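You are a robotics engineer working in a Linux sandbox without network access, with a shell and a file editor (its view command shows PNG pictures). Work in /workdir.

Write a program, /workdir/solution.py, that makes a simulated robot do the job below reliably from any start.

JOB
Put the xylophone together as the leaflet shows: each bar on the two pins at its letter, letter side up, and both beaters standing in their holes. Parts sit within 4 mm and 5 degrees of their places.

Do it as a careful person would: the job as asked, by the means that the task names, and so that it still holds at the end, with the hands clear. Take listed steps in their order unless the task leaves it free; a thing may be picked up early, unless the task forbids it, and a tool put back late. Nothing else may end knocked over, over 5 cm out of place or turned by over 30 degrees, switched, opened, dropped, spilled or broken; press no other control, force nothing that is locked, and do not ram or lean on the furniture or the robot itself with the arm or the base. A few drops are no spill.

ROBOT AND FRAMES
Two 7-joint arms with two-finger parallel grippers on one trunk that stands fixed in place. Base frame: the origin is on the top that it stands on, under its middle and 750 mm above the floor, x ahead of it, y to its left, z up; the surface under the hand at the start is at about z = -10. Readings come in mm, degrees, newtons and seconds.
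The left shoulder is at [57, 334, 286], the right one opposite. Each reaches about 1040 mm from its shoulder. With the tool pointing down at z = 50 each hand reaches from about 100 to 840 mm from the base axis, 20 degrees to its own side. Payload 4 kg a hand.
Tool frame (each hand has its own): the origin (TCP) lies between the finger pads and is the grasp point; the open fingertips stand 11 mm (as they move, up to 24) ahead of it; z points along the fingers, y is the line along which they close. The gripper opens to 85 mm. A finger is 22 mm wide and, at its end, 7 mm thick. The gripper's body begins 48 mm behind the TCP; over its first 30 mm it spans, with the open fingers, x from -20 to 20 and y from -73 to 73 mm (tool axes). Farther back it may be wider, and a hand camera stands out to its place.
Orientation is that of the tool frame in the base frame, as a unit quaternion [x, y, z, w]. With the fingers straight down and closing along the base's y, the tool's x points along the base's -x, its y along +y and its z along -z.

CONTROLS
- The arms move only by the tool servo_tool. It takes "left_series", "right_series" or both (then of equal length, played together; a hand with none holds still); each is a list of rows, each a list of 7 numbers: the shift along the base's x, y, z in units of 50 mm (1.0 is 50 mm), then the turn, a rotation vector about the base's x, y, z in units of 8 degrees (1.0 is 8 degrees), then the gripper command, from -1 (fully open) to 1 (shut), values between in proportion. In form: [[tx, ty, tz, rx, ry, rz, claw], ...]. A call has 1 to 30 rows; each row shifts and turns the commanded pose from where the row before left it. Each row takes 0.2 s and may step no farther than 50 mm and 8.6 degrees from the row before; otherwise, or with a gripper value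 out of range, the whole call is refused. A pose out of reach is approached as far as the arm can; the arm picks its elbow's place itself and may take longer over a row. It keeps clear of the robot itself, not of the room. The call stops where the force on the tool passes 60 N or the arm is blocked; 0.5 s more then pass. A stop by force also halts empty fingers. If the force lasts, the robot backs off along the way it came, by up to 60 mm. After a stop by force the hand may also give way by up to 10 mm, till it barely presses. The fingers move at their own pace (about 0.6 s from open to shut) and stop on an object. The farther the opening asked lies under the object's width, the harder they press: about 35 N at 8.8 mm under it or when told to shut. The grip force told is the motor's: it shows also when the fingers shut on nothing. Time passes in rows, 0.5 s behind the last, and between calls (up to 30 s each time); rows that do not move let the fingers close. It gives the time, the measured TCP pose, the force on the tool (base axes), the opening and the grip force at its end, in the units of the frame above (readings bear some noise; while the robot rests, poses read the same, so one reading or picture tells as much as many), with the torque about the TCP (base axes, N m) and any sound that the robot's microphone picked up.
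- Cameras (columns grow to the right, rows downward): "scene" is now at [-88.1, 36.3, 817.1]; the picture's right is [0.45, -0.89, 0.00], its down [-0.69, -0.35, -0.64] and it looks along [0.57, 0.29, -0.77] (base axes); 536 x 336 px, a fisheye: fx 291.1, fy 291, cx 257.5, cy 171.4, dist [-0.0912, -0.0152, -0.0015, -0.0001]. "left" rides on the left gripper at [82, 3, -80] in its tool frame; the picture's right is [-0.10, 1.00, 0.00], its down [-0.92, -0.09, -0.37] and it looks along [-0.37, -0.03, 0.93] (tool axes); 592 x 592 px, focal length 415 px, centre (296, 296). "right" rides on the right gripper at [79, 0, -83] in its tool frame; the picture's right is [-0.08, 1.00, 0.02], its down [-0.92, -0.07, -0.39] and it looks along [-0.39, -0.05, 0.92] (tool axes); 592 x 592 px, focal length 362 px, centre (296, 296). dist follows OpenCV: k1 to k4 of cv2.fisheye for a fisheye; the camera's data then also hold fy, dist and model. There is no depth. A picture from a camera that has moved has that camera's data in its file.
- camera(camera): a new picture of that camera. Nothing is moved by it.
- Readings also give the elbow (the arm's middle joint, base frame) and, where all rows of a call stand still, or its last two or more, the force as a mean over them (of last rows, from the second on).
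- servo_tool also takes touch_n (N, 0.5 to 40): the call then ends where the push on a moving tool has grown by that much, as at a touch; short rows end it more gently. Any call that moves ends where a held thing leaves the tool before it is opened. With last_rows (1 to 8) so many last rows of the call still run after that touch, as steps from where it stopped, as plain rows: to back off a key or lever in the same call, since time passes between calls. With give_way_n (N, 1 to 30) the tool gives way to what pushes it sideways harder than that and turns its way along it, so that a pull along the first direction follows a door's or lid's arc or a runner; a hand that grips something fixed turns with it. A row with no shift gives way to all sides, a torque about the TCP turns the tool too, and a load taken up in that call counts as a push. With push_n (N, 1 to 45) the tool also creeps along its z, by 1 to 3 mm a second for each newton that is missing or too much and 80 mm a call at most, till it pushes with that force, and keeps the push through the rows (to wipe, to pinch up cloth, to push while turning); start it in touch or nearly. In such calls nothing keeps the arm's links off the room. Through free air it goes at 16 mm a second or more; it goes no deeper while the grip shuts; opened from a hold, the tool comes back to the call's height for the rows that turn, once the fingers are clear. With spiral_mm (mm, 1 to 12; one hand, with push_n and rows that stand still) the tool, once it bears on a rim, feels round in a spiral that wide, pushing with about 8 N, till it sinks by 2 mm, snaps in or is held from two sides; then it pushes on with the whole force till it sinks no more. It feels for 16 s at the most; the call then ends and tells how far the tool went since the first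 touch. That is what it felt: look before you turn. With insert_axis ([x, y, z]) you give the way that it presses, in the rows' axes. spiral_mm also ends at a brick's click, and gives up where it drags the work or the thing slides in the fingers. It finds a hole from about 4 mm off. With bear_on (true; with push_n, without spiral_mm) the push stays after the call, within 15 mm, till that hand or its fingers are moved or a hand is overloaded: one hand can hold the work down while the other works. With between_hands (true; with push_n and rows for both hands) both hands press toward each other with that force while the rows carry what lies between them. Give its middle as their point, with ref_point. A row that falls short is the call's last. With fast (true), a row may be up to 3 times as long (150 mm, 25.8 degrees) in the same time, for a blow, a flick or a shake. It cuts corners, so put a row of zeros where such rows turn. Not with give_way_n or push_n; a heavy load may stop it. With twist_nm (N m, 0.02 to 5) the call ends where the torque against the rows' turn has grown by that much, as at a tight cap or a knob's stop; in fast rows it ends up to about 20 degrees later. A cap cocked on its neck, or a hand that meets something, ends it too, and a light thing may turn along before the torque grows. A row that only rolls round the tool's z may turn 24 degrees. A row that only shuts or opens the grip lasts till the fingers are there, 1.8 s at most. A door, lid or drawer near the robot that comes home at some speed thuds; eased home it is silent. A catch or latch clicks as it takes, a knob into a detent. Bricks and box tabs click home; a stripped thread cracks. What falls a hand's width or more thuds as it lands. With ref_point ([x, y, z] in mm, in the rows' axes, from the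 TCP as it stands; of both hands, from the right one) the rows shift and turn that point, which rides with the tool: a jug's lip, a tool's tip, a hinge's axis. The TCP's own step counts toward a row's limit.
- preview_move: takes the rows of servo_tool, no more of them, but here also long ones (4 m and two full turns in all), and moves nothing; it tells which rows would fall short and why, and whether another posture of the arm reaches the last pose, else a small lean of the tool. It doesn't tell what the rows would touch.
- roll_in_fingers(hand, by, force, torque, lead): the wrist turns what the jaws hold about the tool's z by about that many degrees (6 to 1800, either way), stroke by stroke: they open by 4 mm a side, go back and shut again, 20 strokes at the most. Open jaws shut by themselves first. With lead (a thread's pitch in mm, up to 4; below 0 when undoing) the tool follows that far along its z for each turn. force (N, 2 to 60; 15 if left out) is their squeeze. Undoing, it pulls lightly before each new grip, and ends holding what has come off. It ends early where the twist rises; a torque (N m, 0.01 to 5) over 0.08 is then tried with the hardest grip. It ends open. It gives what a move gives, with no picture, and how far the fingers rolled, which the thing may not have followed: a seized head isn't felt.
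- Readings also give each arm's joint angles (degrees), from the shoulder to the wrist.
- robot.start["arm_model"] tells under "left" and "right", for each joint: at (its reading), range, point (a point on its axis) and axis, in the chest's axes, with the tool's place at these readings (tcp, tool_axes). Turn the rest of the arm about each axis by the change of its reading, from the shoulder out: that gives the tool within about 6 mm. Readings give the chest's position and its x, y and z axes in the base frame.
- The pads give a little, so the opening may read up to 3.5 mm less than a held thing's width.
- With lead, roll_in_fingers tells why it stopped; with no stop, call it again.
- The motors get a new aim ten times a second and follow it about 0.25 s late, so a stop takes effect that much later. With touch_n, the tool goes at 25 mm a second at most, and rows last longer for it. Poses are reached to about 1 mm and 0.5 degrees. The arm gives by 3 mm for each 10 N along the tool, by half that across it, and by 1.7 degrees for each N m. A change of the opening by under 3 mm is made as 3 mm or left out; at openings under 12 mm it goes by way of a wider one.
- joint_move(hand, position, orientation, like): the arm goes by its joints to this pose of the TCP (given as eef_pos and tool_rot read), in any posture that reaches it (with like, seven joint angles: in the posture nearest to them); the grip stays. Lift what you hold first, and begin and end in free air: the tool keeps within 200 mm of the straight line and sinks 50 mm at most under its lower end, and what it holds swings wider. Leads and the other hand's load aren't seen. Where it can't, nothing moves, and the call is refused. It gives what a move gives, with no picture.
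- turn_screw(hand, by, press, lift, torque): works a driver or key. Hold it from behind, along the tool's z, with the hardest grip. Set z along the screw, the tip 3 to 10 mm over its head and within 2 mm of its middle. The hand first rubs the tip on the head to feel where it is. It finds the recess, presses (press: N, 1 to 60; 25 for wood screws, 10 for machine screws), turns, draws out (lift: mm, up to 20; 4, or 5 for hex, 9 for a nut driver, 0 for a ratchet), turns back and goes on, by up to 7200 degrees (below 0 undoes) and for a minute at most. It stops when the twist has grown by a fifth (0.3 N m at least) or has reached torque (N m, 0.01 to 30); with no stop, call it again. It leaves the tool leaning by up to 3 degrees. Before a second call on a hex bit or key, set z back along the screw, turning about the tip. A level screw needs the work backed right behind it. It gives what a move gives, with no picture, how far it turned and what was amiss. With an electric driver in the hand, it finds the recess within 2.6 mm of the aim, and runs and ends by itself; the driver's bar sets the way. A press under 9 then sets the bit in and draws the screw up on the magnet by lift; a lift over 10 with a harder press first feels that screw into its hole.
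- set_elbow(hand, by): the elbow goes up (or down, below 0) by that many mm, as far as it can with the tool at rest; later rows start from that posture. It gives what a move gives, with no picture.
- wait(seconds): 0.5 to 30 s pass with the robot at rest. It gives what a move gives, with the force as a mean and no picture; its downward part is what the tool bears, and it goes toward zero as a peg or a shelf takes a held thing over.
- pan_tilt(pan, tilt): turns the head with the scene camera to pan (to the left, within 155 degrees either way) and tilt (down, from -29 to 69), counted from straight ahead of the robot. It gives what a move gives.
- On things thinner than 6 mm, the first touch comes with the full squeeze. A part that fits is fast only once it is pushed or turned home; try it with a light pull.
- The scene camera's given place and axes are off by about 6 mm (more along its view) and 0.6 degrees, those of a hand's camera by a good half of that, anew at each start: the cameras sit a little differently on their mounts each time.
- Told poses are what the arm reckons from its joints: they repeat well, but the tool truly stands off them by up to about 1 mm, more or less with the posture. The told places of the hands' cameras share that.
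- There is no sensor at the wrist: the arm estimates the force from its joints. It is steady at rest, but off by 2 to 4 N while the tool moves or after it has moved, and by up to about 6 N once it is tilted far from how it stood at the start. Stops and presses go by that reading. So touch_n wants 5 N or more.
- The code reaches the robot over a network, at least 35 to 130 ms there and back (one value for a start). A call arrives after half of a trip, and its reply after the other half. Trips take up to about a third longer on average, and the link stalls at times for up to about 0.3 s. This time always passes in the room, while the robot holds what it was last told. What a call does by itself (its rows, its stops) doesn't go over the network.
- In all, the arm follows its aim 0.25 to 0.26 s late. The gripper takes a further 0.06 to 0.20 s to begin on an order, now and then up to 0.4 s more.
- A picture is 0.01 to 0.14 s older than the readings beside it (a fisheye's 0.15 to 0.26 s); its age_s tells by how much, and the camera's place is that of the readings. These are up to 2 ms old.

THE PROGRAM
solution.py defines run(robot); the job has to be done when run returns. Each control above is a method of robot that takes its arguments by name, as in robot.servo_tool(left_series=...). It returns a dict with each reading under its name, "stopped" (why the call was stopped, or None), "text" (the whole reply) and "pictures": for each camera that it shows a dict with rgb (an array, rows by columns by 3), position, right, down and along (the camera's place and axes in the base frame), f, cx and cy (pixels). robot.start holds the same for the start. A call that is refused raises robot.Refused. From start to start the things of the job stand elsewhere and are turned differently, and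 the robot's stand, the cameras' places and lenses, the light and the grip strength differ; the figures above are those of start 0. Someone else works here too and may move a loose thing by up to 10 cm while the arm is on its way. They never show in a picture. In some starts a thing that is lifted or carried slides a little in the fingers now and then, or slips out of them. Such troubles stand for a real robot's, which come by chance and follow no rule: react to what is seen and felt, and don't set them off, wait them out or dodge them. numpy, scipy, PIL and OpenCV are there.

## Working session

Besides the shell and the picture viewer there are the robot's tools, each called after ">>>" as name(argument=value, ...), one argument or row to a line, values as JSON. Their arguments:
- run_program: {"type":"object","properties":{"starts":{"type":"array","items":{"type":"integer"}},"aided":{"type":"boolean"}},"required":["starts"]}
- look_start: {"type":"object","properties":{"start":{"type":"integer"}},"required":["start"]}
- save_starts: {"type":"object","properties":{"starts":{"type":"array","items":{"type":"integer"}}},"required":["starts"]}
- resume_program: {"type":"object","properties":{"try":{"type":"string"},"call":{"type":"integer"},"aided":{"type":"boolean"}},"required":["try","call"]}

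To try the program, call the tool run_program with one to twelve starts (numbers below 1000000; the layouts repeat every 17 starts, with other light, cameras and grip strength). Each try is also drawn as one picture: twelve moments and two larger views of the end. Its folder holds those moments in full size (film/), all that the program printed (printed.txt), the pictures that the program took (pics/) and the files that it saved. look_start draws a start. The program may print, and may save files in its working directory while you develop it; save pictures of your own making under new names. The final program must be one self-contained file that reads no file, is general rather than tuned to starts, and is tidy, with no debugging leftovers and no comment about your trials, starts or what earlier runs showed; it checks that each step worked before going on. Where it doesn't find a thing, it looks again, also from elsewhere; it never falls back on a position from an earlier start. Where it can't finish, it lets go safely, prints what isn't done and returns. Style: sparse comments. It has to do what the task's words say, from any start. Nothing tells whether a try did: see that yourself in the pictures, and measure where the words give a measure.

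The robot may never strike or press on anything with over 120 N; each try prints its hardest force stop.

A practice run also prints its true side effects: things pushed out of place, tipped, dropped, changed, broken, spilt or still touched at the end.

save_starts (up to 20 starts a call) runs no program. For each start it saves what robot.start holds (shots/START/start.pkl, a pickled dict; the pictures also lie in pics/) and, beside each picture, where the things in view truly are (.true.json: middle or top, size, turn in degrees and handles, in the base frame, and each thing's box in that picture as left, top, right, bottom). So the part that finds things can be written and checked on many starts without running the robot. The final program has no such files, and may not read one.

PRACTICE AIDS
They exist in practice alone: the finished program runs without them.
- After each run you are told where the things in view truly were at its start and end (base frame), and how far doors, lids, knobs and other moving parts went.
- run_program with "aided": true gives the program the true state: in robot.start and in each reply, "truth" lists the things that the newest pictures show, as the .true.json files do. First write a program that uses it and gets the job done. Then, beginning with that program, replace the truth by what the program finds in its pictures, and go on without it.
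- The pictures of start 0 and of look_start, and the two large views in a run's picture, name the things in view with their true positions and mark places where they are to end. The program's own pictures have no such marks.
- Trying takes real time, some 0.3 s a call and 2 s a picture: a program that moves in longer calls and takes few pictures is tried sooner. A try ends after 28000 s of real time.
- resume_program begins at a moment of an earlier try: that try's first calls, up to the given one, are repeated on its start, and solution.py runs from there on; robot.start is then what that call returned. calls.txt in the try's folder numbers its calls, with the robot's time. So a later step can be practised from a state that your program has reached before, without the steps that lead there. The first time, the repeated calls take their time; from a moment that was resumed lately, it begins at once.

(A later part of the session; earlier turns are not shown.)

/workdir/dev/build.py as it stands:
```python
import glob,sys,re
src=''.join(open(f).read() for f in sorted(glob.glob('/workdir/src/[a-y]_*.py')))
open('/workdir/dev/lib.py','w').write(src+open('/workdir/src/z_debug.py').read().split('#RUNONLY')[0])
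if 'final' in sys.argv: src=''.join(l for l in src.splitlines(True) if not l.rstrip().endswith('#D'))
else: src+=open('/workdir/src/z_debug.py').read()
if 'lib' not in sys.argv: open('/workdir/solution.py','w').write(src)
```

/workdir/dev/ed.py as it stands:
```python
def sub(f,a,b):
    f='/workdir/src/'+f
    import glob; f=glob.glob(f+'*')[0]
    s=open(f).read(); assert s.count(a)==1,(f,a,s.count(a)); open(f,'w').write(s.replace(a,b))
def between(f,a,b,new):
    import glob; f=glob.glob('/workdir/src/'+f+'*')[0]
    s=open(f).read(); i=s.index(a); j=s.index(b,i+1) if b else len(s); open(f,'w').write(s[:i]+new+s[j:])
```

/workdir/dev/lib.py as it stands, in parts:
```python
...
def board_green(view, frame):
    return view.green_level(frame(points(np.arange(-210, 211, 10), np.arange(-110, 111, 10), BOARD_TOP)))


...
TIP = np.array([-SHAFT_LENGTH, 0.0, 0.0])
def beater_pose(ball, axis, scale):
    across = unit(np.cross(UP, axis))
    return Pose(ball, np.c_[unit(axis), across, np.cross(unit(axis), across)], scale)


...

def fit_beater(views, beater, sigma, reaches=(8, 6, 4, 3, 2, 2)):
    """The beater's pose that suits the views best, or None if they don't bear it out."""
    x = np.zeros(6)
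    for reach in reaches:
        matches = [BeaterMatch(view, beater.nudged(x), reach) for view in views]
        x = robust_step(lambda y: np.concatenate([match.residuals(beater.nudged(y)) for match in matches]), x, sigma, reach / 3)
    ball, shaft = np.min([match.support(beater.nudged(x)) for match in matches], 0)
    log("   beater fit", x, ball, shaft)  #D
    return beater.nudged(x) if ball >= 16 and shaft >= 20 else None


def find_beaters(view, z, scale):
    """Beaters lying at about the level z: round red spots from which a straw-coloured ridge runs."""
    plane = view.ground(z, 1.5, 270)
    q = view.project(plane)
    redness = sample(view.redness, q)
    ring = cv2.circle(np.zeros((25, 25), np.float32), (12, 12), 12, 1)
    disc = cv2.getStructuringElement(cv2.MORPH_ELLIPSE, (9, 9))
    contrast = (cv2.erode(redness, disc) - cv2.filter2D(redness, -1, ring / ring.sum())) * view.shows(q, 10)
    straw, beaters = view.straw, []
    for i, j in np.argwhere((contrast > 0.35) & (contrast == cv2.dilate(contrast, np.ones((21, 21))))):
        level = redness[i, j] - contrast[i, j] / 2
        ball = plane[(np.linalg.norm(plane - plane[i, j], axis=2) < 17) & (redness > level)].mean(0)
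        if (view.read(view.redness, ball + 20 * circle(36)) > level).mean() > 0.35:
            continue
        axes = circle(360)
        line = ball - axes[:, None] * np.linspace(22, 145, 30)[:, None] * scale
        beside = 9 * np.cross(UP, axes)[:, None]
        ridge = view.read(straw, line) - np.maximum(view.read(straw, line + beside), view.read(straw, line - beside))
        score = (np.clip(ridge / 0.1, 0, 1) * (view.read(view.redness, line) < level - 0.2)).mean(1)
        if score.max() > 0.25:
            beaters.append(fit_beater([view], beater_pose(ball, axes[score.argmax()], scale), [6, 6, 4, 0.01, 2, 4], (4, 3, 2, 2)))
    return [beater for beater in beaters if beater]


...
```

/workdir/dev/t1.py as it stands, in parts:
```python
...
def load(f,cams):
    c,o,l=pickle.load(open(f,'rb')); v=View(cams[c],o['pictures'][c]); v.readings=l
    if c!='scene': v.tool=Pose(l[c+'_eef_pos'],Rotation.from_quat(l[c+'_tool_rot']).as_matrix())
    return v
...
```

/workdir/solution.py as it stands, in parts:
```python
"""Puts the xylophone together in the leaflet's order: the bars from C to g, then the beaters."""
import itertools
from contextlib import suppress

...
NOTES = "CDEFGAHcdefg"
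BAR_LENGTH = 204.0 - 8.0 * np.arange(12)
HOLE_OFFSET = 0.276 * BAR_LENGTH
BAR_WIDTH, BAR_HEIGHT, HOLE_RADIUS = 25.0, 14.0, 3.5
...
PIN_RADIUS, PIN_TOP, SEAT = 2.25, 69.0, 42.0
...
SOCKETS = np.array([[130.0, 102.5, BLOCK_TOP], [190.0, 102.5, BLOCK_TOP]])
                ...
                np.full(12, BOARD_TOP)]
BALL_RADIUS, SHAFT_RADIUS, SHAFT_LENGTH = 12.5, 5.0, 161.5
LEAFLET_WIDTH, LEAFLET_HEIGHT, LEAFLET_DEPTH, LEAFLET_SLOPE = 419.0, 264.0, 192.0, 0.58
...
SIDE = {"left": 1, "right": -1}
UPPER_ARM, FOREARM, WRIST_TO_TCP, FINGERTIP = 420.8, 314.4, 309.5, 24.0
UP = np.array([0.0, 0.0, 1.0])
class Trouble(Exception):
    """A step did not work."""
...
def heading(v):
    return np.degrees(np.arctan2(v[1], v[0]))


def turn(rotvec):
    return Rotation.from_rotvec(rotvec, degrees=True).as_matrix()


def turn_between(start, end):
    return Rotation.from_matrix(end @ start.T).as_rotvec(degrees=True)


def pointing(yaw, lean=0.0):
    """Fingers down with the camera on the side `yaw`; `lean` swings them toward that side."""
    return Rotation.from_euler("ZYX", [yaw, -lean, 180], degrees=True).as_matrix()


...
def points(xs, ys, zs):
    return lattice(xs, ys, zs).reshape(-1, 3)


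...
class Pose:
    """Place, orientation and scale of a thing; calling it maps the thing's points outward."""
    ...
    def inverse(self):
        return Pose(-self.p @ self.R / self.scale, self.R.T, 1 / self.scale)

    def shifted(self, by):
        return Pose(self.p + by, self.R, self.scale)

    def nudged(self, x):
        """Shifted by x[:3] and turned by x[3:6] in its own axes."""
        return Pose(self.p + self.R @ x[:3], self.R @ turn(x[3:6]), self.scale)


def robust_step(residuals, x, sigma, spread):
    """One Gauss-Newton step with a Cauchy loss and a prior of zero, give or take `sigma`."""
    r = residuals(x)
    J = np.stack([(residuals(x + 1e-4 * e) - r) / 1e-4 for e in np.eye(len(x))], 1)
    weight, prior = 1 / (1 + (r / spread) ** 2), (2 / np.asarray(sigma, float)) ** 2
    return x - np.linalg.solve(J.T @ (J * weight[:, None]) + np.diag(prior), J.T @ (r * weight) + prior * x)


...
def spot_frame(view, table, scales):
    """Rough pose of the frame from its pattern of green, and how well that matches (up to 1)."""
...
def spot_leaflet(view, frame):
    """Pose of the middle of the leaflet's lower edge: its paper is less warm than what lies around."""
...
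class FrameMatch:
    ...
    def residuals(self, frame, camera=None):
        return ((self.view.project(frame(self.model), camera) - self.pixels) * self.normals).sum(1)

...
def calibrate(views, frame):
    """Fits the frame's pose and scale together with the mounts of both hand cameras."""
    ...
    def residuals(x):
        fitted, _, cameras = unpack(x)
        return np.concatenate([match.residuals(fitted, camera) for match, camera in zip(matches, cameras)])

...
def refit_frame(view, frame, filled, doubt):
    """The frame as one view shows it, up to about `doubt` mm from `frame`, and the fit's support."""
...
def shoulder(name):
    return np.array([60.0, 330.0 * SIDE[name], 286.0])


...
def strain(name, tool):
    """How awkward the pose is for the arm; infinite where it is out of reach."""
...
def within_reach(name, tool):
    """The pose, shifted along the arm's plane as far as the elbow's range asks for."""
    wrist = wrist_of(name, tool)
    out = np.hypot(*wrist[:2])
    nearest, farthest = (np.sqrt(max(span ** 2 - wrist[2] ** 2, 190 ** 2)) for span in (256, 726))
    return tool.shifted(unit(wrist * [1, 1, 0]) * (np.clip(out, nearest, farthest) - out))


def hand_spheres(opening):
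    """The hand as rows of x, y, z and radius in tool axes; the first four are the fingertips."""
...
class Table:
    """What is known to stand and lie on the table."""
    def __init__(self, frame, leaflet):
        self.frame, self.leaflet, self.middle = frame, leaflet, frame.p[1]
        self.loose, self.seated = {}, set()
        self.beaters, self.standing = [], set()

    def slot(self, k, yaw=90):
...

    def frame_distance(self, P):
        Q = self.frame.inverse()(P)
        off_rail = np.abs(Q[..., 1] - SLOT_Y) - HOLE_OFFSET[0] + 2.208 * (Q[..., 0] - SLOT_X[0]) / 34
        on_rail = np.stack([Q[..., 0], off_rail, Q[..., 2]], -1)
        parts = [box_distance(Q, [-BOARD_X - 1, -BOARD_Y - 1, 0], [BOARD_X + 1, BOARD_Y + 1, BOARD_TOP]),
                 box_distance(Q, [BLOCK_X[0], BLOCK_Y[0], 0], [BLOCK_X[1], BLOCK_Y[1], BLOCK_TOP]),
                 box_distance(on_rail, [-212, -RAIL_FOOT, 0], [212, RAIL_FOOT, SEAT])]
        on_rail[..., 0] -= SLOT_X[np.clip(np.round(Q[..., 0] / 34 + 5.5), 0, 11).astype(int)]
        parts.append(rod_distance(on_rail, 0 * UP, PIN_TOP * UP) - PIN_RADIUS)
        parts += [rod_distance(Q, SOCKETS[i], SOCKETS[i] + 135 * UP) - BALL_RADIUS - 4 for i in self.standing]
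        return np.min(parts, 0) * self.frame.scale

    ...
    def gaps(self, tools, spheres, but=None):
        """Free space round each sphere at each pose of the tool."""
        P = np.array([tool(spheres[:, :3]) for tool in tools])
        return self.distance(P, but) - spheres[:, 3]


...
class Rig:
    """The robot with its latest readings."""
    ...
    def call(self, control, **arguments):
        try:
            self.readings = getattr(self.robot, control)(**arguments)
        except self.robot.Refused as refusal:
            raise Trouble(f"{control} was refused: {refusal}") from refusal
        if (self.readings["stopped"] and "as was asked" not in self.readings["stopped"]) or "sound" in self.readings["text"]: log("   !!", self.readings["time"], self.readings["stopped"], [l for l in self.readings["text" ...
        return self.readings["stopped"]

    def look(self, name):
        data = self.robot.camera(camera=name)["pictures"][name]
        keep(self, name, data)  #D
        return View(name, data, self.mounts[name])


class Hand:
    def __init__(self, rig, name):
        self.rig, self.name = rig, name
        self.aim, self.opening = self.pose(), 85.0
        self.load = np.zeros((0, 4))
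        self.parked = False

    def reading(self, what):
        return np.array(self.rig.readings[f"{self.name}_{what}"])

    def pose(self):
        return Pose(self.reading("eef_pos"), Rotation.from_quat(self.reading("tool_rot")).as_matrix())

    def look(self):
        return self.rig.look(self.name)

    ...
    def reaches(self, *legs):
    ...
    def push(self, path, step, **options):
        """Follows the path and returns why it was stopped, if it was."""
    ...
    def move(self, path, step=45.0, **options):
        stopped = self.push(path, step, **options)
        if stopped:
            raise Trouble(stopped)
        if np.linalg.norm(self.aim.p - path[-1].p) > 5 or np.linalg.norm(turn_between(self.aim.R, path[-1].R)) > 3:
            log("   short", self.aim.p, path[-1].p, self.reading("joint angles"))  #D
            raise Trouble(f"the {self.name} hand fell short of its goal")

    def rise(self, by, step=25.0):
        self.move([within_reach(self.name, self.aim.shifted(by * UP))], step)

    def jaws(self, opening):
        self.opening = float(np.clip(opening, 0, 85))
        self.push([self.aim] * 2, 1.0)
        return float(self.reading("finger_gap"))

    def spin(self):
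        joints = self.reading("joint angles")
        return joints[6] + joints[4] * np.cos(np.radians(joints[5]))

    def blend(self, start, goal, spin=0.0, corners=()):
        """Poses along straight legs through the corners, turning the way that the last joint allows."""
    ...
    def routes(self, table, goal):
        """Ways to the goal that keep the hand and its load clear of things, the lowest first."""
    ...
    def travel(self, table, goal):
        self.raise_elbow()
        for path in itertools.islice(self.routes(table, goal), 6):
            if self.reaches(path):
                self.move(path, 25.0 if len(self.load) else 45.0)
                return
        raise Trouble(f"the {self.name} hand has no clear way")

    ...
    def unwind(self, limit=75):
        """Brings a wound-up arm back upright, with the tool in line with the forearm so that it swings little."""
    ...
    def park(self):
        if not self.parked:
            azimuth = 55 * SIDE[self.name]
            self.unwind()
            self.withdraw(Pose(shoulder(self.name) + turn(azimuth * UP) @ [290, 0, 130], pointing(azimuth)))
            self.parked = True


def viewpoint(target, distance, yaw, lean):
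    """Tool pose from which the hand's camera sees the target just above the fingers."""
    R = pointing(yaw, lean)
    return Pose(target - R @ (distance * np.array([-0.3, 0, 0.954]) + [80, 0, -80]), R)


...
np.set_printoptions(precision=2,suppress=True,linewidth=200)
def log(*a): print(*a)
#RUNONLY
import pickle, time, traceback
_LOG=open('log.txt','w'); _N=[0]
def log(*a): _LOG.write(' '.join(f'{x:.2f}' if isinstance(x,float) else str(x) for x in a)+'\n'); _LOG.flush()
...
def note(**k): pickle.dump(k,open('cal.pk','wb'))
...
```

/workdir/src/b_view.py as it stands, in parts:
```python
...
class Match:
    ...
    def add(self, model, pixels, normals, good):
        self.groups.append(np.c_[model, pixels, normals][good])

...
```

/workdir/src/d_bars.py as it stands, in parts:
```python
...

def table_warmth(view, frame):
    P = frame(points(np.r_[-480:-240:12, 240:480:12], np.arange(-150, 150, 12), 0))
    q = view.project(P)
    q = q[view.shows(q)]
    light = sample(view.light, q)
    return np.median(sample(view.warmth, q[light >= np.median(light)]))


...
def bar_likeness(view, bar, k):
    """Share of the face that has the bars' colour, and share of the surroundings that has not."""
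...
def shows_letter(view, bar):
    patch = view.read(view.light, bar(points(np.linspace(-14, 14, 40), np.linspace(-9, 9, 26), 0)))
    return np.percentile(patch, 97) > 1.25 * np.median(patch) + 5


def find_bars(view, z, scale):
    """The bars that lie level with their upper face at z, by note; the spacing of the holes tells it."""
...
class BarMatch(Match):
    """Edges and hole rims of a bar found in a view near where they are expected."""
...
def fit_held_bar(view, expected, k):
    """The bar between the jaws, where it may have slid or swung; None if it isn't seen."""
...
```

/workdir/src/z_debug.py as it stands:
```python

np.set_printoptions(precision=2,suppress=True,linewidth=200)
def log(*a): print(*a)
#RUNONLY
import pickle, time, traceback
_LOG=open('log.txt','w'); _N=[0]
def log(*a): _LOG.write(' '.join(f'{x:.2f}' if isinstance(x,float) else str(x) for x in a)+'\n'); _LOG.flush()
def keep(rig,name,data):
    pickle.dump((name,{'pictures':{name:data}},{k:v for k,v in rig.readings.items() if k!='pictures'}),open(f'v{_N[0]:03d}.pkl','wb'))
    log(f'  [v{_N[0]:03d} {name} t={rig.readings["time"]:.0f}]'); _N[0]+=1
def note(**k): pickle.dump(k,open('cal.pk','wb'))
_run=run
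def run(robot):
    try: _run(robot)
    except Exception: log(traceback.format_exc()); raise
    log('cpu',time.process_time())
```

```bash
cd /workdir && cat > src/h_plan.py <<'EOF'
# ---------------------------------------------------------------- choosing grasps

class Grasp:
    """A hand, the jaws' opening, and a thing's pose in the tool frame, where it is taken and where it is put."""

    def __init__(self, cost, name, opening, hold, start, goal):
        self.cost, self.name, self.opening, self.hold, self.start, self.goal = cost, name, opening, hold, start, goal

    def tool_at(self, thing):
        return thing @ self.hold.inverse()


def easiest_first(grasps):
    return sorted((grasp for grasp in grasps if np.isfinite(grasp.cost)), key=lambda grasp: grasp.cost)


def spun(pose, rotvec):
    return Pose(pose.p, pose.R @ turn(rotvec), pose.scale)


def same_way_round(bar, like):
    return bar if bar.R[:, 0] @ like.R[:, 0] > 0 else spun(bar, 180 * UP)


def backed_off(tool, by):
    return tool.shifted(-by * tool.R[:, 2])


def pinch(lean, along, depth, scale):
    """A thing's pose in the tool frame when it is gripped at `along` its x, the fingertips `depth` under its origin."""
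    R = pointing(0, lean)
    lowest = FINGERTIP * -R[2, 2] + 11 * abs(R[2, 0])
    return Pose([along - 18 * R[0, 2], 0, lowest - depth], R).inverse() @ Pose(0 * UP, np.eye(3), scale)


def crowding(gaps):
    """Cost of coming near things with the fingers and the hand's body; infinite where they would touch."""
    fingers, body = gaps[..., :12].min(), gaps[..., 12:].min()
    return np.inf if fingers < 0.3 or body < 2 else 6 * max(0, 3 - fingers) + max(0, 15 - body)


def takings(table, tool, width, thing):
    """(cost, hand, opening) for coming at the thing along the tool's axis."""
    way = [backed_off(tool, by) for by in (0, 20, 70)]
    near, spare = min((crowding(table.gaps(way, hand_spheres(width + spare), thing)) + 1.5 * (12 - spare), spare)
                      for spare in (12, 8, 5))
    near += 40 * sum(np.linalg.norm(tool([0, 0, 18]) - miss) < 8 for miss in table.misses)
    return [(near + max(strain(name, way[0]), strain(name, way[-1])), name, width + spare) for name in SIDE]


def bar_grasps(table, k, bar, goal):
    """Ways in which one hand can take the bar and bring it to the goal."""
    found, width, itself = [], BAR_WIDTH * bar.scale, table.loose.get(k)
    for lean, along in itertools.product((0, 10, 20, 30, 40, -10), (0, -12, 12, -25, 25)):
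        hold = pinch(lean, along, BAR_HEIGHT * bar.scale - 2.5, bar.scale)
        takes, puts = [], []
        for start, end in ((spun(bar, yaw * UP), spun(goal, yaw * UP)) for yaw in (0, 180)):
            takes += [(*taking, start) for taking in takings(table, start @ hold.inverse(), width, itself)]
            tool = end @ hold.inverse()
            body = table.gaps([tool], hand_spheres(width + 10)[16:], itself).min()
            near = np.inf if body < 2 else max(0, 15 - body)
            puts += [(near + max(strain(name, tool), strain(name, tool.shifted(55 * UP))), name, end) for name in SIDE]
        for (taking, name, opening, start), (putting, other, end) in itertools.product(takes, puts):
            if name == other:
                swing = np.linalg.norm(turn_between(start.R, end.R))
                cost = taking + putting + max(0.6 * lean, -1.5 * lean) + 0.5 * abs(along + 4) + 0.04 * swing
                found.append(Grasp(cost, name, opening, hold, start, end))
    return easiest_first(found)


def mountings(table, k):
    return bar_grasps(table, k, table.loose[k], table.slot(k))


def bar_clearance(table, k, bar):
    rim = points(np.linspace(-0.5, 0.5, 15) * BAR_LENGTH[k], [-BAR_WIDTH / 2, BAR_WIDTH / 2], -5)
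    return table.distance(bar(rim), table.loose.get(k)).min()


def relayings(table, k):
    """Ways to lay the bar on a free spot from which it can be mounted."""
    bar, slot = table.loose[k], table.slot(k)
    places = points(np.arange(200, 500, 35), table.middle + np.arange(-480, 481, 30), table.frame(BAR_HEIGHT * UP)[2])
    between = [350, (bar.p[1] + slot.p[1]) / 2, 0]
    spots = (Pose(place, turn(yaw * UP), bar.scale) for place in sorted(places, key=lambda p: np.linalg.norm(p - between))
             for yaw in (0, 90))
    found = []
    for spot in itertools.islice((spot for spot in spots if bar_clearance(table, k, spot) > 22), 0, 60, 3):
        onward = bar_grasps(table, k, spot, slot)
        for grasp in bar_grasps(table, k, bar, spot)[:3] if onward else ():
            grasp.cost += onward[0].cost
            found.append(grasp)
    return easiest_first(found)


def draggings(table, k):
    """Ways to draw a hemmed-in bar clear under the shut fingertips."""
    bar, found = table.loose[k], []
    for shift in points([0, -30, 30, -60, 60], [0, -10, 10, -20, 20, -30, 30], 0)[1:] @ bar.R.T * [1, 1, 0]:
        free = [bar_clearance(table, k, bar.shifted(share * shift)) for share in (0, 0.3, 0.6, 1)]
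        moved = bar.shifted(shift)
        onward = bar_grasps(table, k, moved, moved) if min(free) >= min(free[0] - 1, 4) else []
        for lean, yaw in itertools.product((0, 10, 20, 30), (0, 180)) if onward else ():
            hold, start = pinch(lean, 0, 0, bar.scale), spun(bar, yaw * UP)
            for cost, name, _ in takings(table, start @ hold.inverse(), 0, bar):
                cost += strain(name, (start @ hold.inverse()).shifted(shift)) + onward[0].cost + lean + 0.3 * np.linalg.norm(shift)
                found.append(Grasp(cost, name, 37.0, hold, start, start.shifted(shift)))
    return easiest_first(found)


def standings(table, hold, socket, beater):
    """(cost, hand, goal) for standing a beater that is held so in the socket, from all sides."""
    found = []
    for angle in range(0, 360, 15):
        goal = spun(table.socket(socket), [angle, 0, 0])
        tool = goal @ hold.inverse()
        way = [tool, tool.shifted(55 * UP), backed_off(tool, 50)]
        costs = {name: max(strain(name, pose) for pose in way) for name in SIDE}
        if np.isfinite(min(costs.values())):
            gap = table.gaps(way, hand_spheres(24), beater).min()
            found += [(cost + 2 * max(0, 20 - gap), name, goal) for name, cost in costs.items() if gap > 5]
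    return found


def beater_grasps(table, beater, socket):
    """Ways to take the beater by its shaft, the ball on the camera's side, and stand it in the socket."""
    found = []
    for lean, along in itertools.product((-30, -20, -10, 0, 10), (-88, -80, -72, -64, -56, -48)):
        height = beater([along, 0, 0])[2] - table.frame.p[2]
        hold = pinch(lean, along * beater.scale, min(7 + abs(lean) / 5, height - 1.5), beater.scale)
        takes = [taking for taking in takings(table, beater @ hold.inverse(), 2 * SHAFT_RADIUS, beater) if np.isfinite(taking[0])]
        for (taking, name, opening), (putting, other, goal) in itertools.product(takes, standings(table, hold, socket, beater) if takes else ()):
            if name == other:
                found.append(Grasp(taking + putting + abs(lean + 20) + 0.4 * abs(along + 68), name, opening, hold, beater, goal))
    return easiest_first(found)


def socket_order(table):
    """The empty sockets; first the one whose beater is least in the way to the other."""
    def hindrance(first):
        later = copy.copy(table)
        later.standing, later.beaters = {first}, []
        hold = pinch(-20, -68, 10, table.frame.scale)
        return min([np.inf] + [cost for cost, name, _ in standings(later, hold, 1 - first, None) if name == nearer])

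    nearer = min(SIDE, key=lambda name: np.linalg.norm(shoulder(name) - table.beaters[0].p))
    return sorted({0, 1} - table.standing, key=hindrance)


EOF
cat > src/i_job.py <<'EOF'
# ---------------------------------------------------------------- the job

class Job:
    def __init__(self, robot):
        self.rig = Rig(robot)
        self.hands = {name: Hand(self.rig, name) for name in SIDE}
        self.table = None

    def use(self, name):
        """The named hand, once the other is out of its way."""
        for hand in self.hands.values():
            if hand.name != name:
                hand.park()
        if name:
            self.hands[name].unwind()
        return self.hands.get(name)

    def view_from(self, hand, tool):
        hand.travel(self.table, within_reach(hand.name, tool))
        return hand.look()

    def any_view(self, hand, tools):
        """A list with the view from the first of these poses that the hand can take easily, if there is one."""
        for tool in (within_reach(hand.name, tool) for tool in tools):
            if strain(hand.name, tool) < 20 and self.table.gaps([tool], hand_spheres(hand.opening)).min() > 25:
                with suppress(Trouble):
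                    return [self.view_from(hand, tool)]
        return []

    # ---- finding things

    def glance(self, pan):
        self.rig.call("pan_tilt", pan=float(pan), tilt=55)
        return self.rig.look("scene")

    def overview(self, z, scales):
        """Rough poses of the frame and the leaflet, from the head."""
        self.use(None)
        for pan in (0, 25, -25):
            _, frame = spot_frame(self.glance(pan), z, scales)
            view = self.glance(heading(frame.p + [400, 0, 0]) + pan / 3)
            score, frame = spot_frame(view, z, scales)
            seen, leaflet = spot_leaflet(view, frame)
            log("overview", score, frame.p, heading(frame.R[:, 0]), frame.scale, seen, leaflet([0, 96, 0]))  #D
            if score > 0.7 and seen > 0.5:
                return frame, leaflet
        raise Trouble("the frame and the leaflet were not found")

    def lookouts(self, name, farther=False):
        y, side = self.table.middle, SIDE[name]
        places = ((400, 120, 10), (300, 540, -5), (300, 250, -10), (500, 500, 25)) if farther else ((470, 380, 22), (330, 400, 5))
        return [Pose([x, y + side * out, 380], pointing(0, lean)) for x, out, lean in places]

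    def measure(self):
        """Finds the frame exactly, calibrates the hands' cameras on it and notes what lies around."""
        rough, leaflet = self.overview(-5, (0.88, 1.12))
        self.table = Table(rough, leaflet)
        around, views = [], []
        for name, side in SIDE.items():
            hand, own = self.use(name), []
            around += [self.view_from(hand, tool) for tool in self.lookouts(name)]
            toward = heading(rough.p - shoulder(name))
            for swing, lean, distance in ((80, 25, 330), (0, -12, 330), (0, 15, 380), (-80, 25, 330)):
                own += self.any_view(hand, [viewpoint(rough(30 * UP), distance + farther, toward + side * swing * share, lean + more)
                                            for more in (0, 8, -12) for share in (1, 0.6) for farther in (0, 80)])
            if len(own) < 2:
                raise Trouble(f"the {name} hand could not look at the frame")
            self.rig.cameras[name].green = np.median([board_green(view, rough) for view in own])
            views += own
        frame, mounts, support = calibrate(views, rough)
        log("calibrated", len(views), frame.p, heading(frame.R[:, 0]), round(frame.scale * 100, 2), support)  #D
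        if support < 70:
            raise Trouble("the frame could not be measured")
        self.table = Table(frame, leaflet.shifted(frame.p - rough.p))
        for view in around:
            view.source.mount = mounts[view.source.name]
            view.camera = view.told.nudged(view.source.mount)
            view.source.wood = table_warmth(view, frame) + 0.22
        note(frame=(frame.p, frame.R, frame.scale), cams={n: c.__dict__ for n, c in self.rig.cameras.items()}, leaflet=(self.table.leaflet.p, leaflet.R, leaflet.scale))  #D
        for view in around:
            self.notice_bars(view)
            self.notice_beaters(view)

    def in_the_open(self, view, thing):
        return self.table.frame_distance(np.linspace(thing.p, view.camera.p, 100)).min() > 0

    def notice_bars(self, view):
        """Notes the bars that the view shows lying on the table, and returns them."""
        table = self.table
        bars = find_bars(view, table.frame(BAR_HEIGHT * UP)[2], table.frame.scale)
        bars = {k: bar for k, bar in bars.items() if k not in table.seated and self.in_the_open(view, bar)}
        log("   sees", " ".join(f"{NOTES[k]}({b.dbg[0]:.1f}" + (f",moved {np.linalg.norm(b.p - table.loose[k].p):.1f})" if k in table.loose else ")") for k, b in sorted(bars.items())))  #D
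        table.loose.update(bars)
        return bars

    def notice_beaters(self, view):
        table = self.table
        seen = find_beaters(view, table.frame(17 * UP)[2], table.frame.scale)
        log("   beaters", [b(TIP * 0.46) for b in seen])  #D
        table.beaters = (seen + [old for old in table.beaters if all(np.linalg.norm(old.p - new.p) > 25 for new in seen)])[:2]
        return seen

    def search(self, found):
        """Looks over the table, from more and more places, until `found()`."""
        names = sorted(SIDE, key=lambda name: self.hands[name].parked)
        for farther, name in itertools.product((False, True), names):
            for tool in self.lookouts(name, farther):
                if found():
                    return
                hand = self.use(name)
                hand.opening = 85.0
                for view in self.any_view(hand, [tool]):
                    self.notice_bars(view)
                    self.notice_beaters(view)
        if not found():
            raise Trouble("it was not found")

    # ---- taking and letting go

    def choose(self, grasps):
        """The first grasp with which an arm, from its present posture, gets to the thing and on to the goal."""
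        for grasp in grasps[:8] + grasps[8:100:4]:
            hand = self.use(grasp.name)
            hand.opening = grasp.opening
            tool, put = grasp.tool_at(grasp.start), grasp.tool_at(grasp.goal)
            way = next(hand.routes(self.table, backed_off(tool, 70)), None)
            carry = hand.blend(tool.shifted(90 * UP), put.shifted(50 * UP))
            if way and hand.reaches(way, [tool], carry[:1], carry, [put]):
                log("   grasp", grasp.name, "cost", grasp.cost, "hold", grasp.hold.p, turn_between(pointing(0), grasp.hold.R)[1], "open", grasp.opening, "goal", grasp.goal.p, put.R[:, 2])  #D
                return grasp
        return None

    def reach_for(self, hand, tool, lies_right):
        """Goes in until the thing is between the jaws, as `lies_right(view)` has to confirm."""
        hand.move([backed_off(tool, 45), backed_off(tool, 20)], 20.0)
        stopped = hand.push([tool], 5.0, touch_n=9)
        if stopped: log("   touched", hand.pose().p - tool.p)  #D
        if not lies_right(hand.look()) or hand.pose().p[2] > tool.p[2] + 4:
            self.table.misses.append(tool([0, 0, 18]))
            hand.move([backed_off(tool, 70)], 20.0)
            raise Trouble("it is not between the jaws")
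        if stopped:
            hand.rise(1.5)

    def grip(self, hand, grasp, width, load, radius):
        gap = hand.jaws(0)
        log("   gap", gap - width, hand.reading("wrist_force"), hand.reading("joint angles"))  #D
        if abs(gap + 1 - width) > 3:
            self.table.misses.append(hand.aim([0, 0, 18]))
            hand.jaws(grasp.opening)
            raise Trouble("the jaws missed it")
        grasp.hold = hand.pose().inverse() @ grasp.start
        hand.grasp, hand.load = grasp, np.c_[grasp.hold(load), np.full(len(load), radius)]
        hand.rise(30, 10.0)

    def lay_down(self, hand, goal):
        tool = hand.grasp.tool_at(goal)
        hand.travel(self.table, tool.shifted(30 * UP))
        hand.push([tool.shifted(-UP)], 4.0, touch_n=7)
        hand.let_go(hand.grasp.opening)
        hand.move([within_reach(hand.name, backed_off(hand.aim, 70))], 20.0)

    def track_frame(self, view, filled):
        """Brings the frame's pose in line with this view of it, as far as the view bears it out."""
        table = self.table
        frame, support = refit_frame(view, table.frame, filled, 3)
        log("   frame", table.frame.inverse()(frame.p), turn_between(table.frame.R, frame.R)[2], support)  #D
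        if support >= 15:
            table.frame = Pose([*frame.p[:2], table.frame.p[2]], frame.R, frame.scale)
        return support >= 15

    # ---- bars

    def advance_bar(self, k):
        table = self.table
        self.search(lambda: k in table.loose)
        for ways, act in ((mountings, self.mount_bar), (relayings, self.relay_bar), (draggings, self.drag_bar)):
            grasp = self.choose(ways(table, k))
            if grasp:
                log("  ", ways.__name__)  #D
                hand = self.hands[grasp.name]
                self.approach_bar(hand, grasp, k)
                act(hand, grasp, k)
                return
        raise Trouble("no hand can take it")

    def approach_bar(self, hand, grasp, k):
        seen = self.notice_bars(self.view_from(hand, backed_off(grasp.tool_at(grasp.start), 70)))
        if k not in seen:
            del self.table.loose[k]
        if k not in seen or apart(same_way_round(seen[k], grasp.start), grasp.start, holes_of(k)) > 6:
            raise Trouble("it is not where it was seen")
        grasp.start = same_way_round(seen[k], grasp.start)

    def take_bar(self, hand, grasp, k):
        def lies_right(view):
            seen = fit_held_bar(view, bar, k)
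            return seen and apart(seen, bar, holes_of(k)) < 6

        bar = grasp.start
        self.reach_for(hand, grasp.tool_at(bar), lies_right)
        body = points(np.linspace(-0.5, 0.5, 11) * (BAR_LENGTH[k] - 14), [-6, 6], -7)
        self.grip(hand, grasp, BAR_WIDTH * bar.scale, body, 8.0)
        del self.table.loose[k]

    def relay_bar(self, hand, grasp, k):
        self.take_bar(hand, grasp, k)
        self.lay_down(hand, grasp.goal)
        self.notice_bars(hand.look())

    def drag_bar(self, hand, grasp, k):
        tool = grasp.tool_at(grasp.start)
        hand.opening = 0.0
        hand.move([backed_off(tool, 40), tool.shifted(10 * UP)], 15.0)
        if hand.push([tool.shifted(-6 * UP)], 2.0, touch_n=6):
            hand.push([hand.aim.shifted((grasp.goal.p - grasp.start.p) * [1, 1, 0])], 3.0, push_n=8)
        log("   dragged", hand.pose().p - tool.p, hand.reading("wrist_force"))  #D
        hand.rise(15)
        hand.opening = grasp.opening
        hand.move([within_reach(hand.name, backed_off(hand.aim, 60))], 15.0)
        self.notice_bars(hand.look())

    def line_up_bar(self, hand, grasp, k, height):
        """Holds the bar over its pins; the bar and the frame are measured in the same picture."""
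        for tolerance in (0.7, 0.9, 1.1, 1.3, 1.5):
            view, tool = hand.look(), hand.pose()
            bar = fit_held_bar(view, tool @ grasp.hold, k)
            if bar is None:
                raise Trouble("it is not seen in the jaws")
            grasp.hold = tool.inverse() @ bar
            if not self.track_frame(view, self.table.seated | {k}):
                raise Trouble("the frame is not where it was")
            grasp.goal = same_way_round(self.table.slot(k), bar)
            goal = grasp.goal.shifted(height * UP)
            error = goal(holes_of(k)) - bar(holes_of(k))
            log("   error", (error @ goal.R).ravel())  #D
            if (np.abs(error) < tolerance * np.array([1, 1, 3])).all():
                return
            hand.move([grasp.tool_at(goal)], 10.0)
        raise Trouble("it could not be lined up with its pins")

    def mount_bar(self, hand, grasp, k):
        table = self.table
        self.take_bar(hand, grasp, k)
        pin = (PIN_TOP - SEAT) * table.frame.scale
        hand.travel(table, grasp.tool_at(grasp.goal).shifted((pin + 22) * UP))
        self.line_up_bar(hand, grasp, k, pin + 8)
        seat = grasp.tool_at(grasp.goal)
        # There is no room for a finger beside a seated bar, so there the bar slides the last bit down its pins.
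        tips = seat(points([-11, 11], 0, FINGERTIP))[:, 2].min()
        short = 0.5 + (grasp.goal.p[2] - tips if {k - 1, k + 1} & table.seated else 0)
        stopped = hand.push([seat.shifted(min(short, pin - 10) * UP)], 4.0, touch_n=8)
        log("   down", bool(stopped), hand.pose().p - seat.p, short, hand.reading("wrist_force"))  #D
        if stopped and hand.pose().p[2] - seat.p[2] > pin - 8:
            raise Trouble("it did not go onto its pins")
        hand.let_go(BAR_WIDTH * table.frame.scale + 8)
        hand.rise(70)
        if not is_seated(hand.look(), table.slot(k), k):
            raise Trouble("it does not sit on its pins")
        table.seated.add(k)

    # ---- beaters

    def advance_beater(self):
        table = self.table
        self.search(lambda: table.beaters)
        socket = socket_order(table)[0]
        grasp = self.choose(easiest_first(sum((beater_grasps(table, beater, socket) for beater in table.beaters), [])))
        if not grasp:
            raise Trouble("no hand can take it")
        grasp = self.choose(beater_grasps(table, self.study_beater(self.hands[grasp.name], grasp), socket))
        if not grasp:
            raise Trouble("no hand can take it")
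        hand = self.hands[grasp.name]
        self.take_beater(hand, grasp)
        self.stand_beater(hand, grasp, socket)

    def study_beater(self, hand, grasp):
        """Measures the beater's height and slope from both of its sides."""
        table, rough = self.table, grasp.start
        tool, views = grasp.tool_at(rough), []
        hand.opening = 60.0
        for side in (1, -1):
            views += self.any_view(hand, [tool.shifted(side * aside * tool.R[:, 1] + up * UP)
                                          for up in (110, 160, 220) for aside in (70, 35, 0)])
        seen = [beater for view in views[:1] for beater in self.notice_beaters(view)]
        seen = [beater for beater in seen if np.linalg.norm(beater.p - rough.p) < 25]
        table.beaters = [beater for beater in table.beaters if beater not in (rough, *seen)]
        beater = len(views) == 2 and seen and fit_beater(views, seen[0], [10, 10, 10, 0.01, 6, 6])
        if not beater:
            raise Trouble("it is not where it was seen")
        beater = beater_pose(beater.p, beater.R[:, 0], beater.scale)
        log("   studied", beater(TIP * 0.46), np.degrees(np.arccos(beater.R[2, 0])))  #D
        table.beaters.append(beater)
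        return beater

    def take_beater(self, hand, grasp):
        def lies_right(view):
            seen = fit_beater([view], beater, [3, 3, 2, 0.01, 1, 2], (14, 10, 6, 4, 3))
            return seen and apart(seen, beater, [0 * TIP, TIP / 2]) < 5

        beater = grasp.start
        tool = grasp.tool_at(beater)
        hand.travel(self.table, backed_off(tool, 70))
        self.reach_for(hand, tool, lies_right)
        self.grip(hand, grasp, 2 * SHAFT_RADIUS * beater.scale, np.linspace(0 * TIP, TIP + [7, 0, 0], 14), 8.0)
        self.table.beaters.remove(beater)

    def stand_beater(self, hand, grasp, socket):
        table = self.table
        goal = table.frame.inverse() @ grasp.goal
        depth = SOCKET_DEPTH * table.frame.scale
        hand.travel(table, grasp.tool_at(grasp.goal).shifted((depth + 35) * UP))
        for tolerance in (0.7, 0.9, 1.1, 1.3, 1.5):
            view, tool = hand.look(), hand.pose()
            beater = fit_beater([view], tool @ grasp.hold, [5, 1, 5, 0.01, 3, 1], (20, 14, 10, 6, 4, 3))
            if beater:
                grasp.hold = tool.inverse() @ beater
            self.track_frame(view, table.seated)
            over = (table.frame @ goal).shifted((depth + 8) * UP)
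            error = over(TIP) - (tool @ grasp.hold)(TIP)
            log("   error", error @ over.R)  #D
            if (np.abs(error) < tolerance * np.array([1, 1, 3])).all():
                break
            hand.move([grasp.tool_at(over)], 10.0)
        seat = grasp.tool_at(table.frame @ goal)
        stopped = hand.push([seat.shifted(-8 * UP)], 3.0, touch_n=7)
        log("   down", bool(stopped), hand.pose().p - seat.p, hand.reading("wrist_force"))  #D
        hand.look()
        if hand.pose().p[2] - seat.p[2] > depth - 12:
            hand.push([hand.aim] * 2, 1.0, push_n=8, spiral_mm=5, insert_axis=[0, 0, -1])
            log("   spiral", hand.pose().p - seat.p, self.rig.readings["text"][:300])  #D
            hand.look()
        if hand.pose().p[2] - seat.p[2] > depth - 12:
            raise Trouble("it did not go into its hole")
        hand.let_go(24)
        hand.move([backed_off(hand.aim, 50)], 15.0)
        fit_beater([hand.look()], table.frame @ goal, [5, 5, 5, 0.01, 3, 3], (20, 14, 10, 6, 4, 3))
        table.standing.add(socket)

    # ---- the whole

    def recover(self):
        """Lays back what a hand still holds and lifts the hand clear."""
        for hand in self.hands.values():
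            if not hand.parked:
                self.rig.look("scene"); hand.look()  #D
                hand.rise(50)
                if hand.grasp and hand.reading("finger_gap") > 4:
                    self.lay_down(hand, hand.grasp.start)
                hand.let_go(40)

    def insist(self, step, done):
        """Repeats the step until its work is done, and returns what last went wrong if it never is."""
        trouble = None
        for _ in range(6):
            try:
                step()
            except Trouble as latest:
                trouble = latest
                log("TROUBLE", trouble)  #D
                self.recover()
            if done():
                return None
        return trouble or "it could not be brought within reach"


def run(robot):
    job = Job(robot)
    job.measure()
    for k in range(12) if not SKIP_BARS else ():
        log("BAR", NOTES[k])  #D
        trouble = job.insist(lambda: job.advance_bar(k), lambda: k in job.table.seated)
        if trouble:
            print(f"Bar {NOTES[k]} is not mounted: {trouble}.")
    for count in (1, 2):
        log("BEATER", count)  #D
        trouble = job.insist(job.advance_beater, lambda: len(job.table.standing) >= count)
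        if trouble:
            print(f"A beater is not in its hole: {trouble}.")
    job.use(None)
EOF
python3 - <<'EOF'
import sys; sys.path.insert(0,'dev')
from ed import *
sub('a_','BALL_RADIUS, SHAFT_RADIUS, SHAFT_LENGTH = 12.5, 5.0, 161.5','BALL_RADIUS, SHAFT_RADIUS, SHAFT_LENGTH, SOCKET_DEPTH = 12.1, 5.0, 162.0, 28.0')
sub('a_','import itertools\n','import copy\nimport itertools\n')
sub('a_','def robust_step(','''def apart(one, other, P):
    return np.linalg.norm(one(P) - other(P), axis=-1).max()


def robust_step(''')
sub('f_','self.beaters, self.standing = [], set()','self.beaters, self.standing = [], set()\n        self.misses = []')
sub('f_','    def frame_distance(','''    def socket(self, i):
        return self.frame @ Pose(SOCKETS[i] + (SHAFT_LENGTH - SOCKET_DEPTH) * UP, turn([0, -90, 0]))

    def frame_distance(''')
sub('g_','''        self.load = np.zeros((0, 4))
''','''        self.grasp, self.load = None, np.zeros((0, 4))
''')
sub('g_','    def spin(self):','''    def let_go(self, opening):
        self.jaws(opening)
        self.grasp, self.load = None, self.load[:0]

    def spin(self):''')
sub('d_','def table_warmth(','''def holes_of(k):
    return points([-HOLE_OFFSET[k], HOLE_OFFSET[k]], 0, -BAR_HEIGHT)


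def table_warmth(''')
open('src/d_bars.py','a').write('''def is_seated(view, slot, k):
    x = np.zeros(6)
    for reach in (7, 5, 3, 2):
        match = BarMatch(view, slot.nudged(x), k, reach)
        x = robust_step(lambda y: match.residuals(slot.nudged(y)), x, [1.5, 1.5, 1, 0.1, 0.5, 1.5], reach / 3)
    bar = slot.nudged(x)
    log("   seated", x, match.support(bar), bar_likeness(view, bar, k)[0], shows_letter(view, bar))  #D
    return (sum(match.support(bar)) >= 40 and apart(bar, slot, holes_of(k)) < 4.5
            and bar_likeness(view, bar, k)[0] > 0.8 and shows_letter(view, bar))


''')
sub('e_','''def fit_beater(views, beater, sigma, reaches=(8, 6, 4, 3, 2, 2)):''','''def fit_beater(views, beater, sigma, reaches=(10, 8, 6, 4, 3, 2, 2), needed=30):''')
sub('e_','if ball >= 16 and shaft >= 20 else None','if ball >= 12 and ball + shaft >= needed else None')
sub('e_','[6, 6, 4, 0.01, 2, 4], (4, 3, 2, 2))','[6, 6, 6, 0.01, 3, 4], (5, 4, 3, 2, 2), 65)')
sub('z_','def log(*a): print(*a)\n','def log(*a): print(*a)\nSKIP_BARS=True\n')
EOF
tail -c 900 src/d_bars.py | head -5; python3 dev/build.py; python3 -m pyflakes solution.py 2>&1 | head
```

```text
8, 6, 4, 3, 3):
        match = BarMatch(view, expected.nudged(x), k, reach)
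        x = robust_step(lambda y: match.residuals(expected.nudged(y)), x, [20, 2, 10, 0.3, 20, 2], reach / 3)
    border, rims = match.support(expected.nudged(x))
    log("   held fit", x, border, rims)  #D
python3.13: No module named pyflakes
```

>>> run_program(
  starts=[0,4,1],
  aided=true,
)

```text
start 0: the program ran to its end; ended at 175 s after 128 calls; force stops 0; side effects: none; picture: runs/012_start0/film.png
truly, at the start (base frame, mm): xylophone frame middle [284.0, 165.0, 25.0], turned -84.0 degrees; low c note bar middle [161.0, 423.0, -3.0], turned 91.0 degrees; low d note bar middle [235.0, 586.0, -3.0], turned 98.0 degrees; low e note bar middle [257.0, -174.0, -3.0], turned -83.0 degrees; low f note bar middle [283.0, 676.0, -3.0], turned -84.0 degrees; low g note bar middle [231.0, -220.0, -3.0], turned 97.0 degrees; low a note bar middle [285.0, -123.0, -3.0], turned 94.0 degrees; high c note bar middle [401.0, -334.0, -3.0], turned 84.0 degrees; high d note bar middle [294.0, -267.0, -3.0], turned 90.0 degrees; high e note bar middle [336.0, 495.0, -3.0], turned -6.0 degrees; high f note bar middle [505.0, 496.0, -3.0], turned -170.0 degrees; high g note bar middle [232.0, 473.0, -3.0], turned -98.0 degrees; beater middle [433.0, -164.0, 9.0], turned -7.0 degrees; beater middle [477.0, -174.0, 9.0], turned -7.0 degrees; beater rest middle [455.0, -169.0, 1.0], turned -97.0 degrees; leaflet middle [557.0, 178.0, 123.0], turned -90.0 degrees
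truly, at the end (base frame, mm): xylophone frame middle [284.0, 165.0, 25.0], turned -84.0 degrees; low c note bar middle [161.0, 423.0, -3.0], turned 91.0 degrees; low d note bar middle [235.0, 586.0, -3.0], turned 98.0 degrees; low e note bar middle [257.0, -174.0, -3.0], turned -83.0 degrees; low f note bar middle [283.0, 676.0, -3.0], turned -84.0 degrees; low g note bar middle [231.0, -220.0, -3.0], turned 97.0 degrees; low a note bar middle [285.0, -123.0, -3.0], turned 94.0 degrees; high c note bar middle [401.0, -334.0, -3.0], turned 84.0 degrees; high d note bar middle [294.0, -267.0, -3.0], turned 90.0 degrees; high e note bar middle [336.0, 495.0, -3.0], turned -6.0 degrees; high f note bar middle [505.0, 496.0, -3.0], turned -170.0 degrees; high g note bar middle [232.0, 473.0, -3.0], turned -98.0 degrees; beater middle [407.0, -13.0, 99.0], turned 149.0 degrees; beater middle [401.0, 48.0, 99.0], turned -16.0 degrees

start 4: the program ran to its end; ended at 153 s after 109 calls; force stops 0; side effects: none; picture: runs/012_start4/film.png
truly, at the start (base frame, mm): xylophone frame middle [259.0, -174.0, 29.0], turned 89.0 degrees; low c note bar middle [212.0, 263.0, 2.0], turned -92.0 degrees; low d note bar middle [304.0, -563.0, 2.0], turned 105.0 degrees; low e note bar middle [262.0, 199.0, 2.0], turned 87.0 degrees; low f note bar middle [480.0, 290.0, 2.0], turned 68.0 degrees; low g note bar middle [147.0, -681.0, 2.0], turned -23.0 degrees; low a note bar middle [255.0, -439.0, 2.0], turned 92.0 degrees; low h note bar middle [312.0, -612.0, 2.0], turned 99.0 degrees; high c note bar middle [173.0, 139.0, 2.0], turned -73.0 degrees; high d note bar middle [392.0, 137.0, 2.0], turned 7.0 degrees; high e note bar middle [504.0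, 105.0, 2.0], turned 50.0 degrees; high f note bar middle [285.0, 85.0, 2.0], turned -88.0 degrees; high g note bar middle [264.0, -492.0, 2.0], turned 94.0 degrees; beater middle [486.0, -539.0, 4.0], turned 17.0 degrees; beater middle [524.0, -517.0, 14.0], turned 33.0 degrees; beater rest middle [520.0, -497.0, 5.0], turned -57.0 degrees
truly, at the end (base frame, mm): xylophone frame middle [259.0, -174.0, 29.0], turned 89.0 degrees; low c note bar middle [212.0, 263.0, 2.0], turned -92.0 degrees; low d note bar middle [304.0, -563.0, 2.0], turned 105.0 degrees; low e note bar middle [262.0, 199.0, 2.0], turned 87.0 degrees; low f note bar middle [480.0, 290.0, 2.0], turned 68.0 degrees; low g note bar middle [147.0, -681.0, 2.0], turned -23.0 degrees; low a note bar middle [255.0, -439.0, 2.0], turned 92.0 degrees; low h note bar middle [312.0, -612.0, 2.0], turned 99.0 degrees; high c note bar middle [173.0, 139.0, 2.0], turned -73.0 degrees; high d note bar middle [392.0, 137.0, 2.0], turned 7.0 degrees; high e note bar middle [504.0, 105.0, 2.0], turned 50.0 degrees; high f note bar middle [285.0, 85.0, 2.0], turned -88.0 degrees; high g note bar middle [264.0, -492.0, 2.0], turned 94.0 degrees; beater middle [162.0, -44.0, 102.0], turned 8.0 degrees; beater middle [162.0, 14.0, 102.0], turned 172.0 degrees

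start 1: the program ran to its end; ended at 267 s after 208 calls; force stops 0; side effects: none; picture: runs/012_start1/film.png
truly, at the start (base frame, mm): xylophone frame middle [260.0, 15.0, 33.0], turned -95.0 degrees; low c note bar middle [186.0, -420.0, 4.0], turned -101.0 degrees; low d note bar middle [159.0, -499.0, 4.0], turned -88.0 degrees; low e note bar middle [315.0, 440.0, 4.0], turned -95.0 degrees; low f note bar middle [262.0, 389.0, 4.0], turned 85.0 degrees; low g note bar middle [572.0, 298.0, 4.0], turned 53.0 degrees; low a note bar middle [128.0, -236.0, 4.0], turned 85.0 degrees; low h note bar middle [388.0, 511.0, 4.0], turned -92.0 degrees; high c note bar middle [388.0, 324.0, 4.0], turned -5.0 degrees; high d note bar middle [221.0, -302.0, 4.0], turned 84.0 degrees; high e note bar middle [213.0, -360.0, 4.0], turned 84.0 degrees; high f note bar middle [199.0, 298.0, 4.0], turned -93.0 degrees; high g note bar middle [217.0, 345.0, 4.0], turned 86.0 degrees; beater middle [346.0, -346.0, 6.0], turned -19.0 degrees; beater middle [393.0, -352.0, 14.0], turned 16.0 degrees; leaflet middle [571.0, -53.0, 124.0], turned -91.0 degrees
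truly, at the end (base frame, mm): xylophone frame middle [260.0, 15.0, 33.0], turned -95.0 degrees; low c note bar middle [186.0, -420.0, 4.0], turned -101.0 degrees; low d note bar middle [159.0, -499.0, 4.0], turned -88.0 degrees; low e note bar middle [315.0, 440.0, 4.0], turned -95.0 degrees; low f note bar middle [262.0, 389.0, 4.0], turned 85.0 degrees; low g note bar middle [572.0, 298.0, 4.0], turned 53.0 degrees; low a note bar middle [128.0, -236.0, 4.0], turned 85.0 degrees; low h note bar middle [388.0, 511.0, 4.0], turned -92.0 degrees; high c note bar middle [388.0, 324.0, 4.0], turned -5.0 degrees; high d note bar middle [221.0, -302.0, 4.0], turned 84.0 degrees; high e note bar middle [213.0, -360.0, 4.0], turned 84.0 degrees; high f note bar middle [199.0, 298.0, 4.0], turned -93.0 degrees; high g note bar middle [217.0, 345.0, 4.0], turned 86.0 degrees; beater middle [346.0, -346.0, 6.0], turned -19.0 degrees; beater middle [393.0, -352.0, 14.0], turned 16.0 degrees
A beater is not in its hole: it is not where it was seen.
A beater is not in its hole: it is not where it was seen.
```

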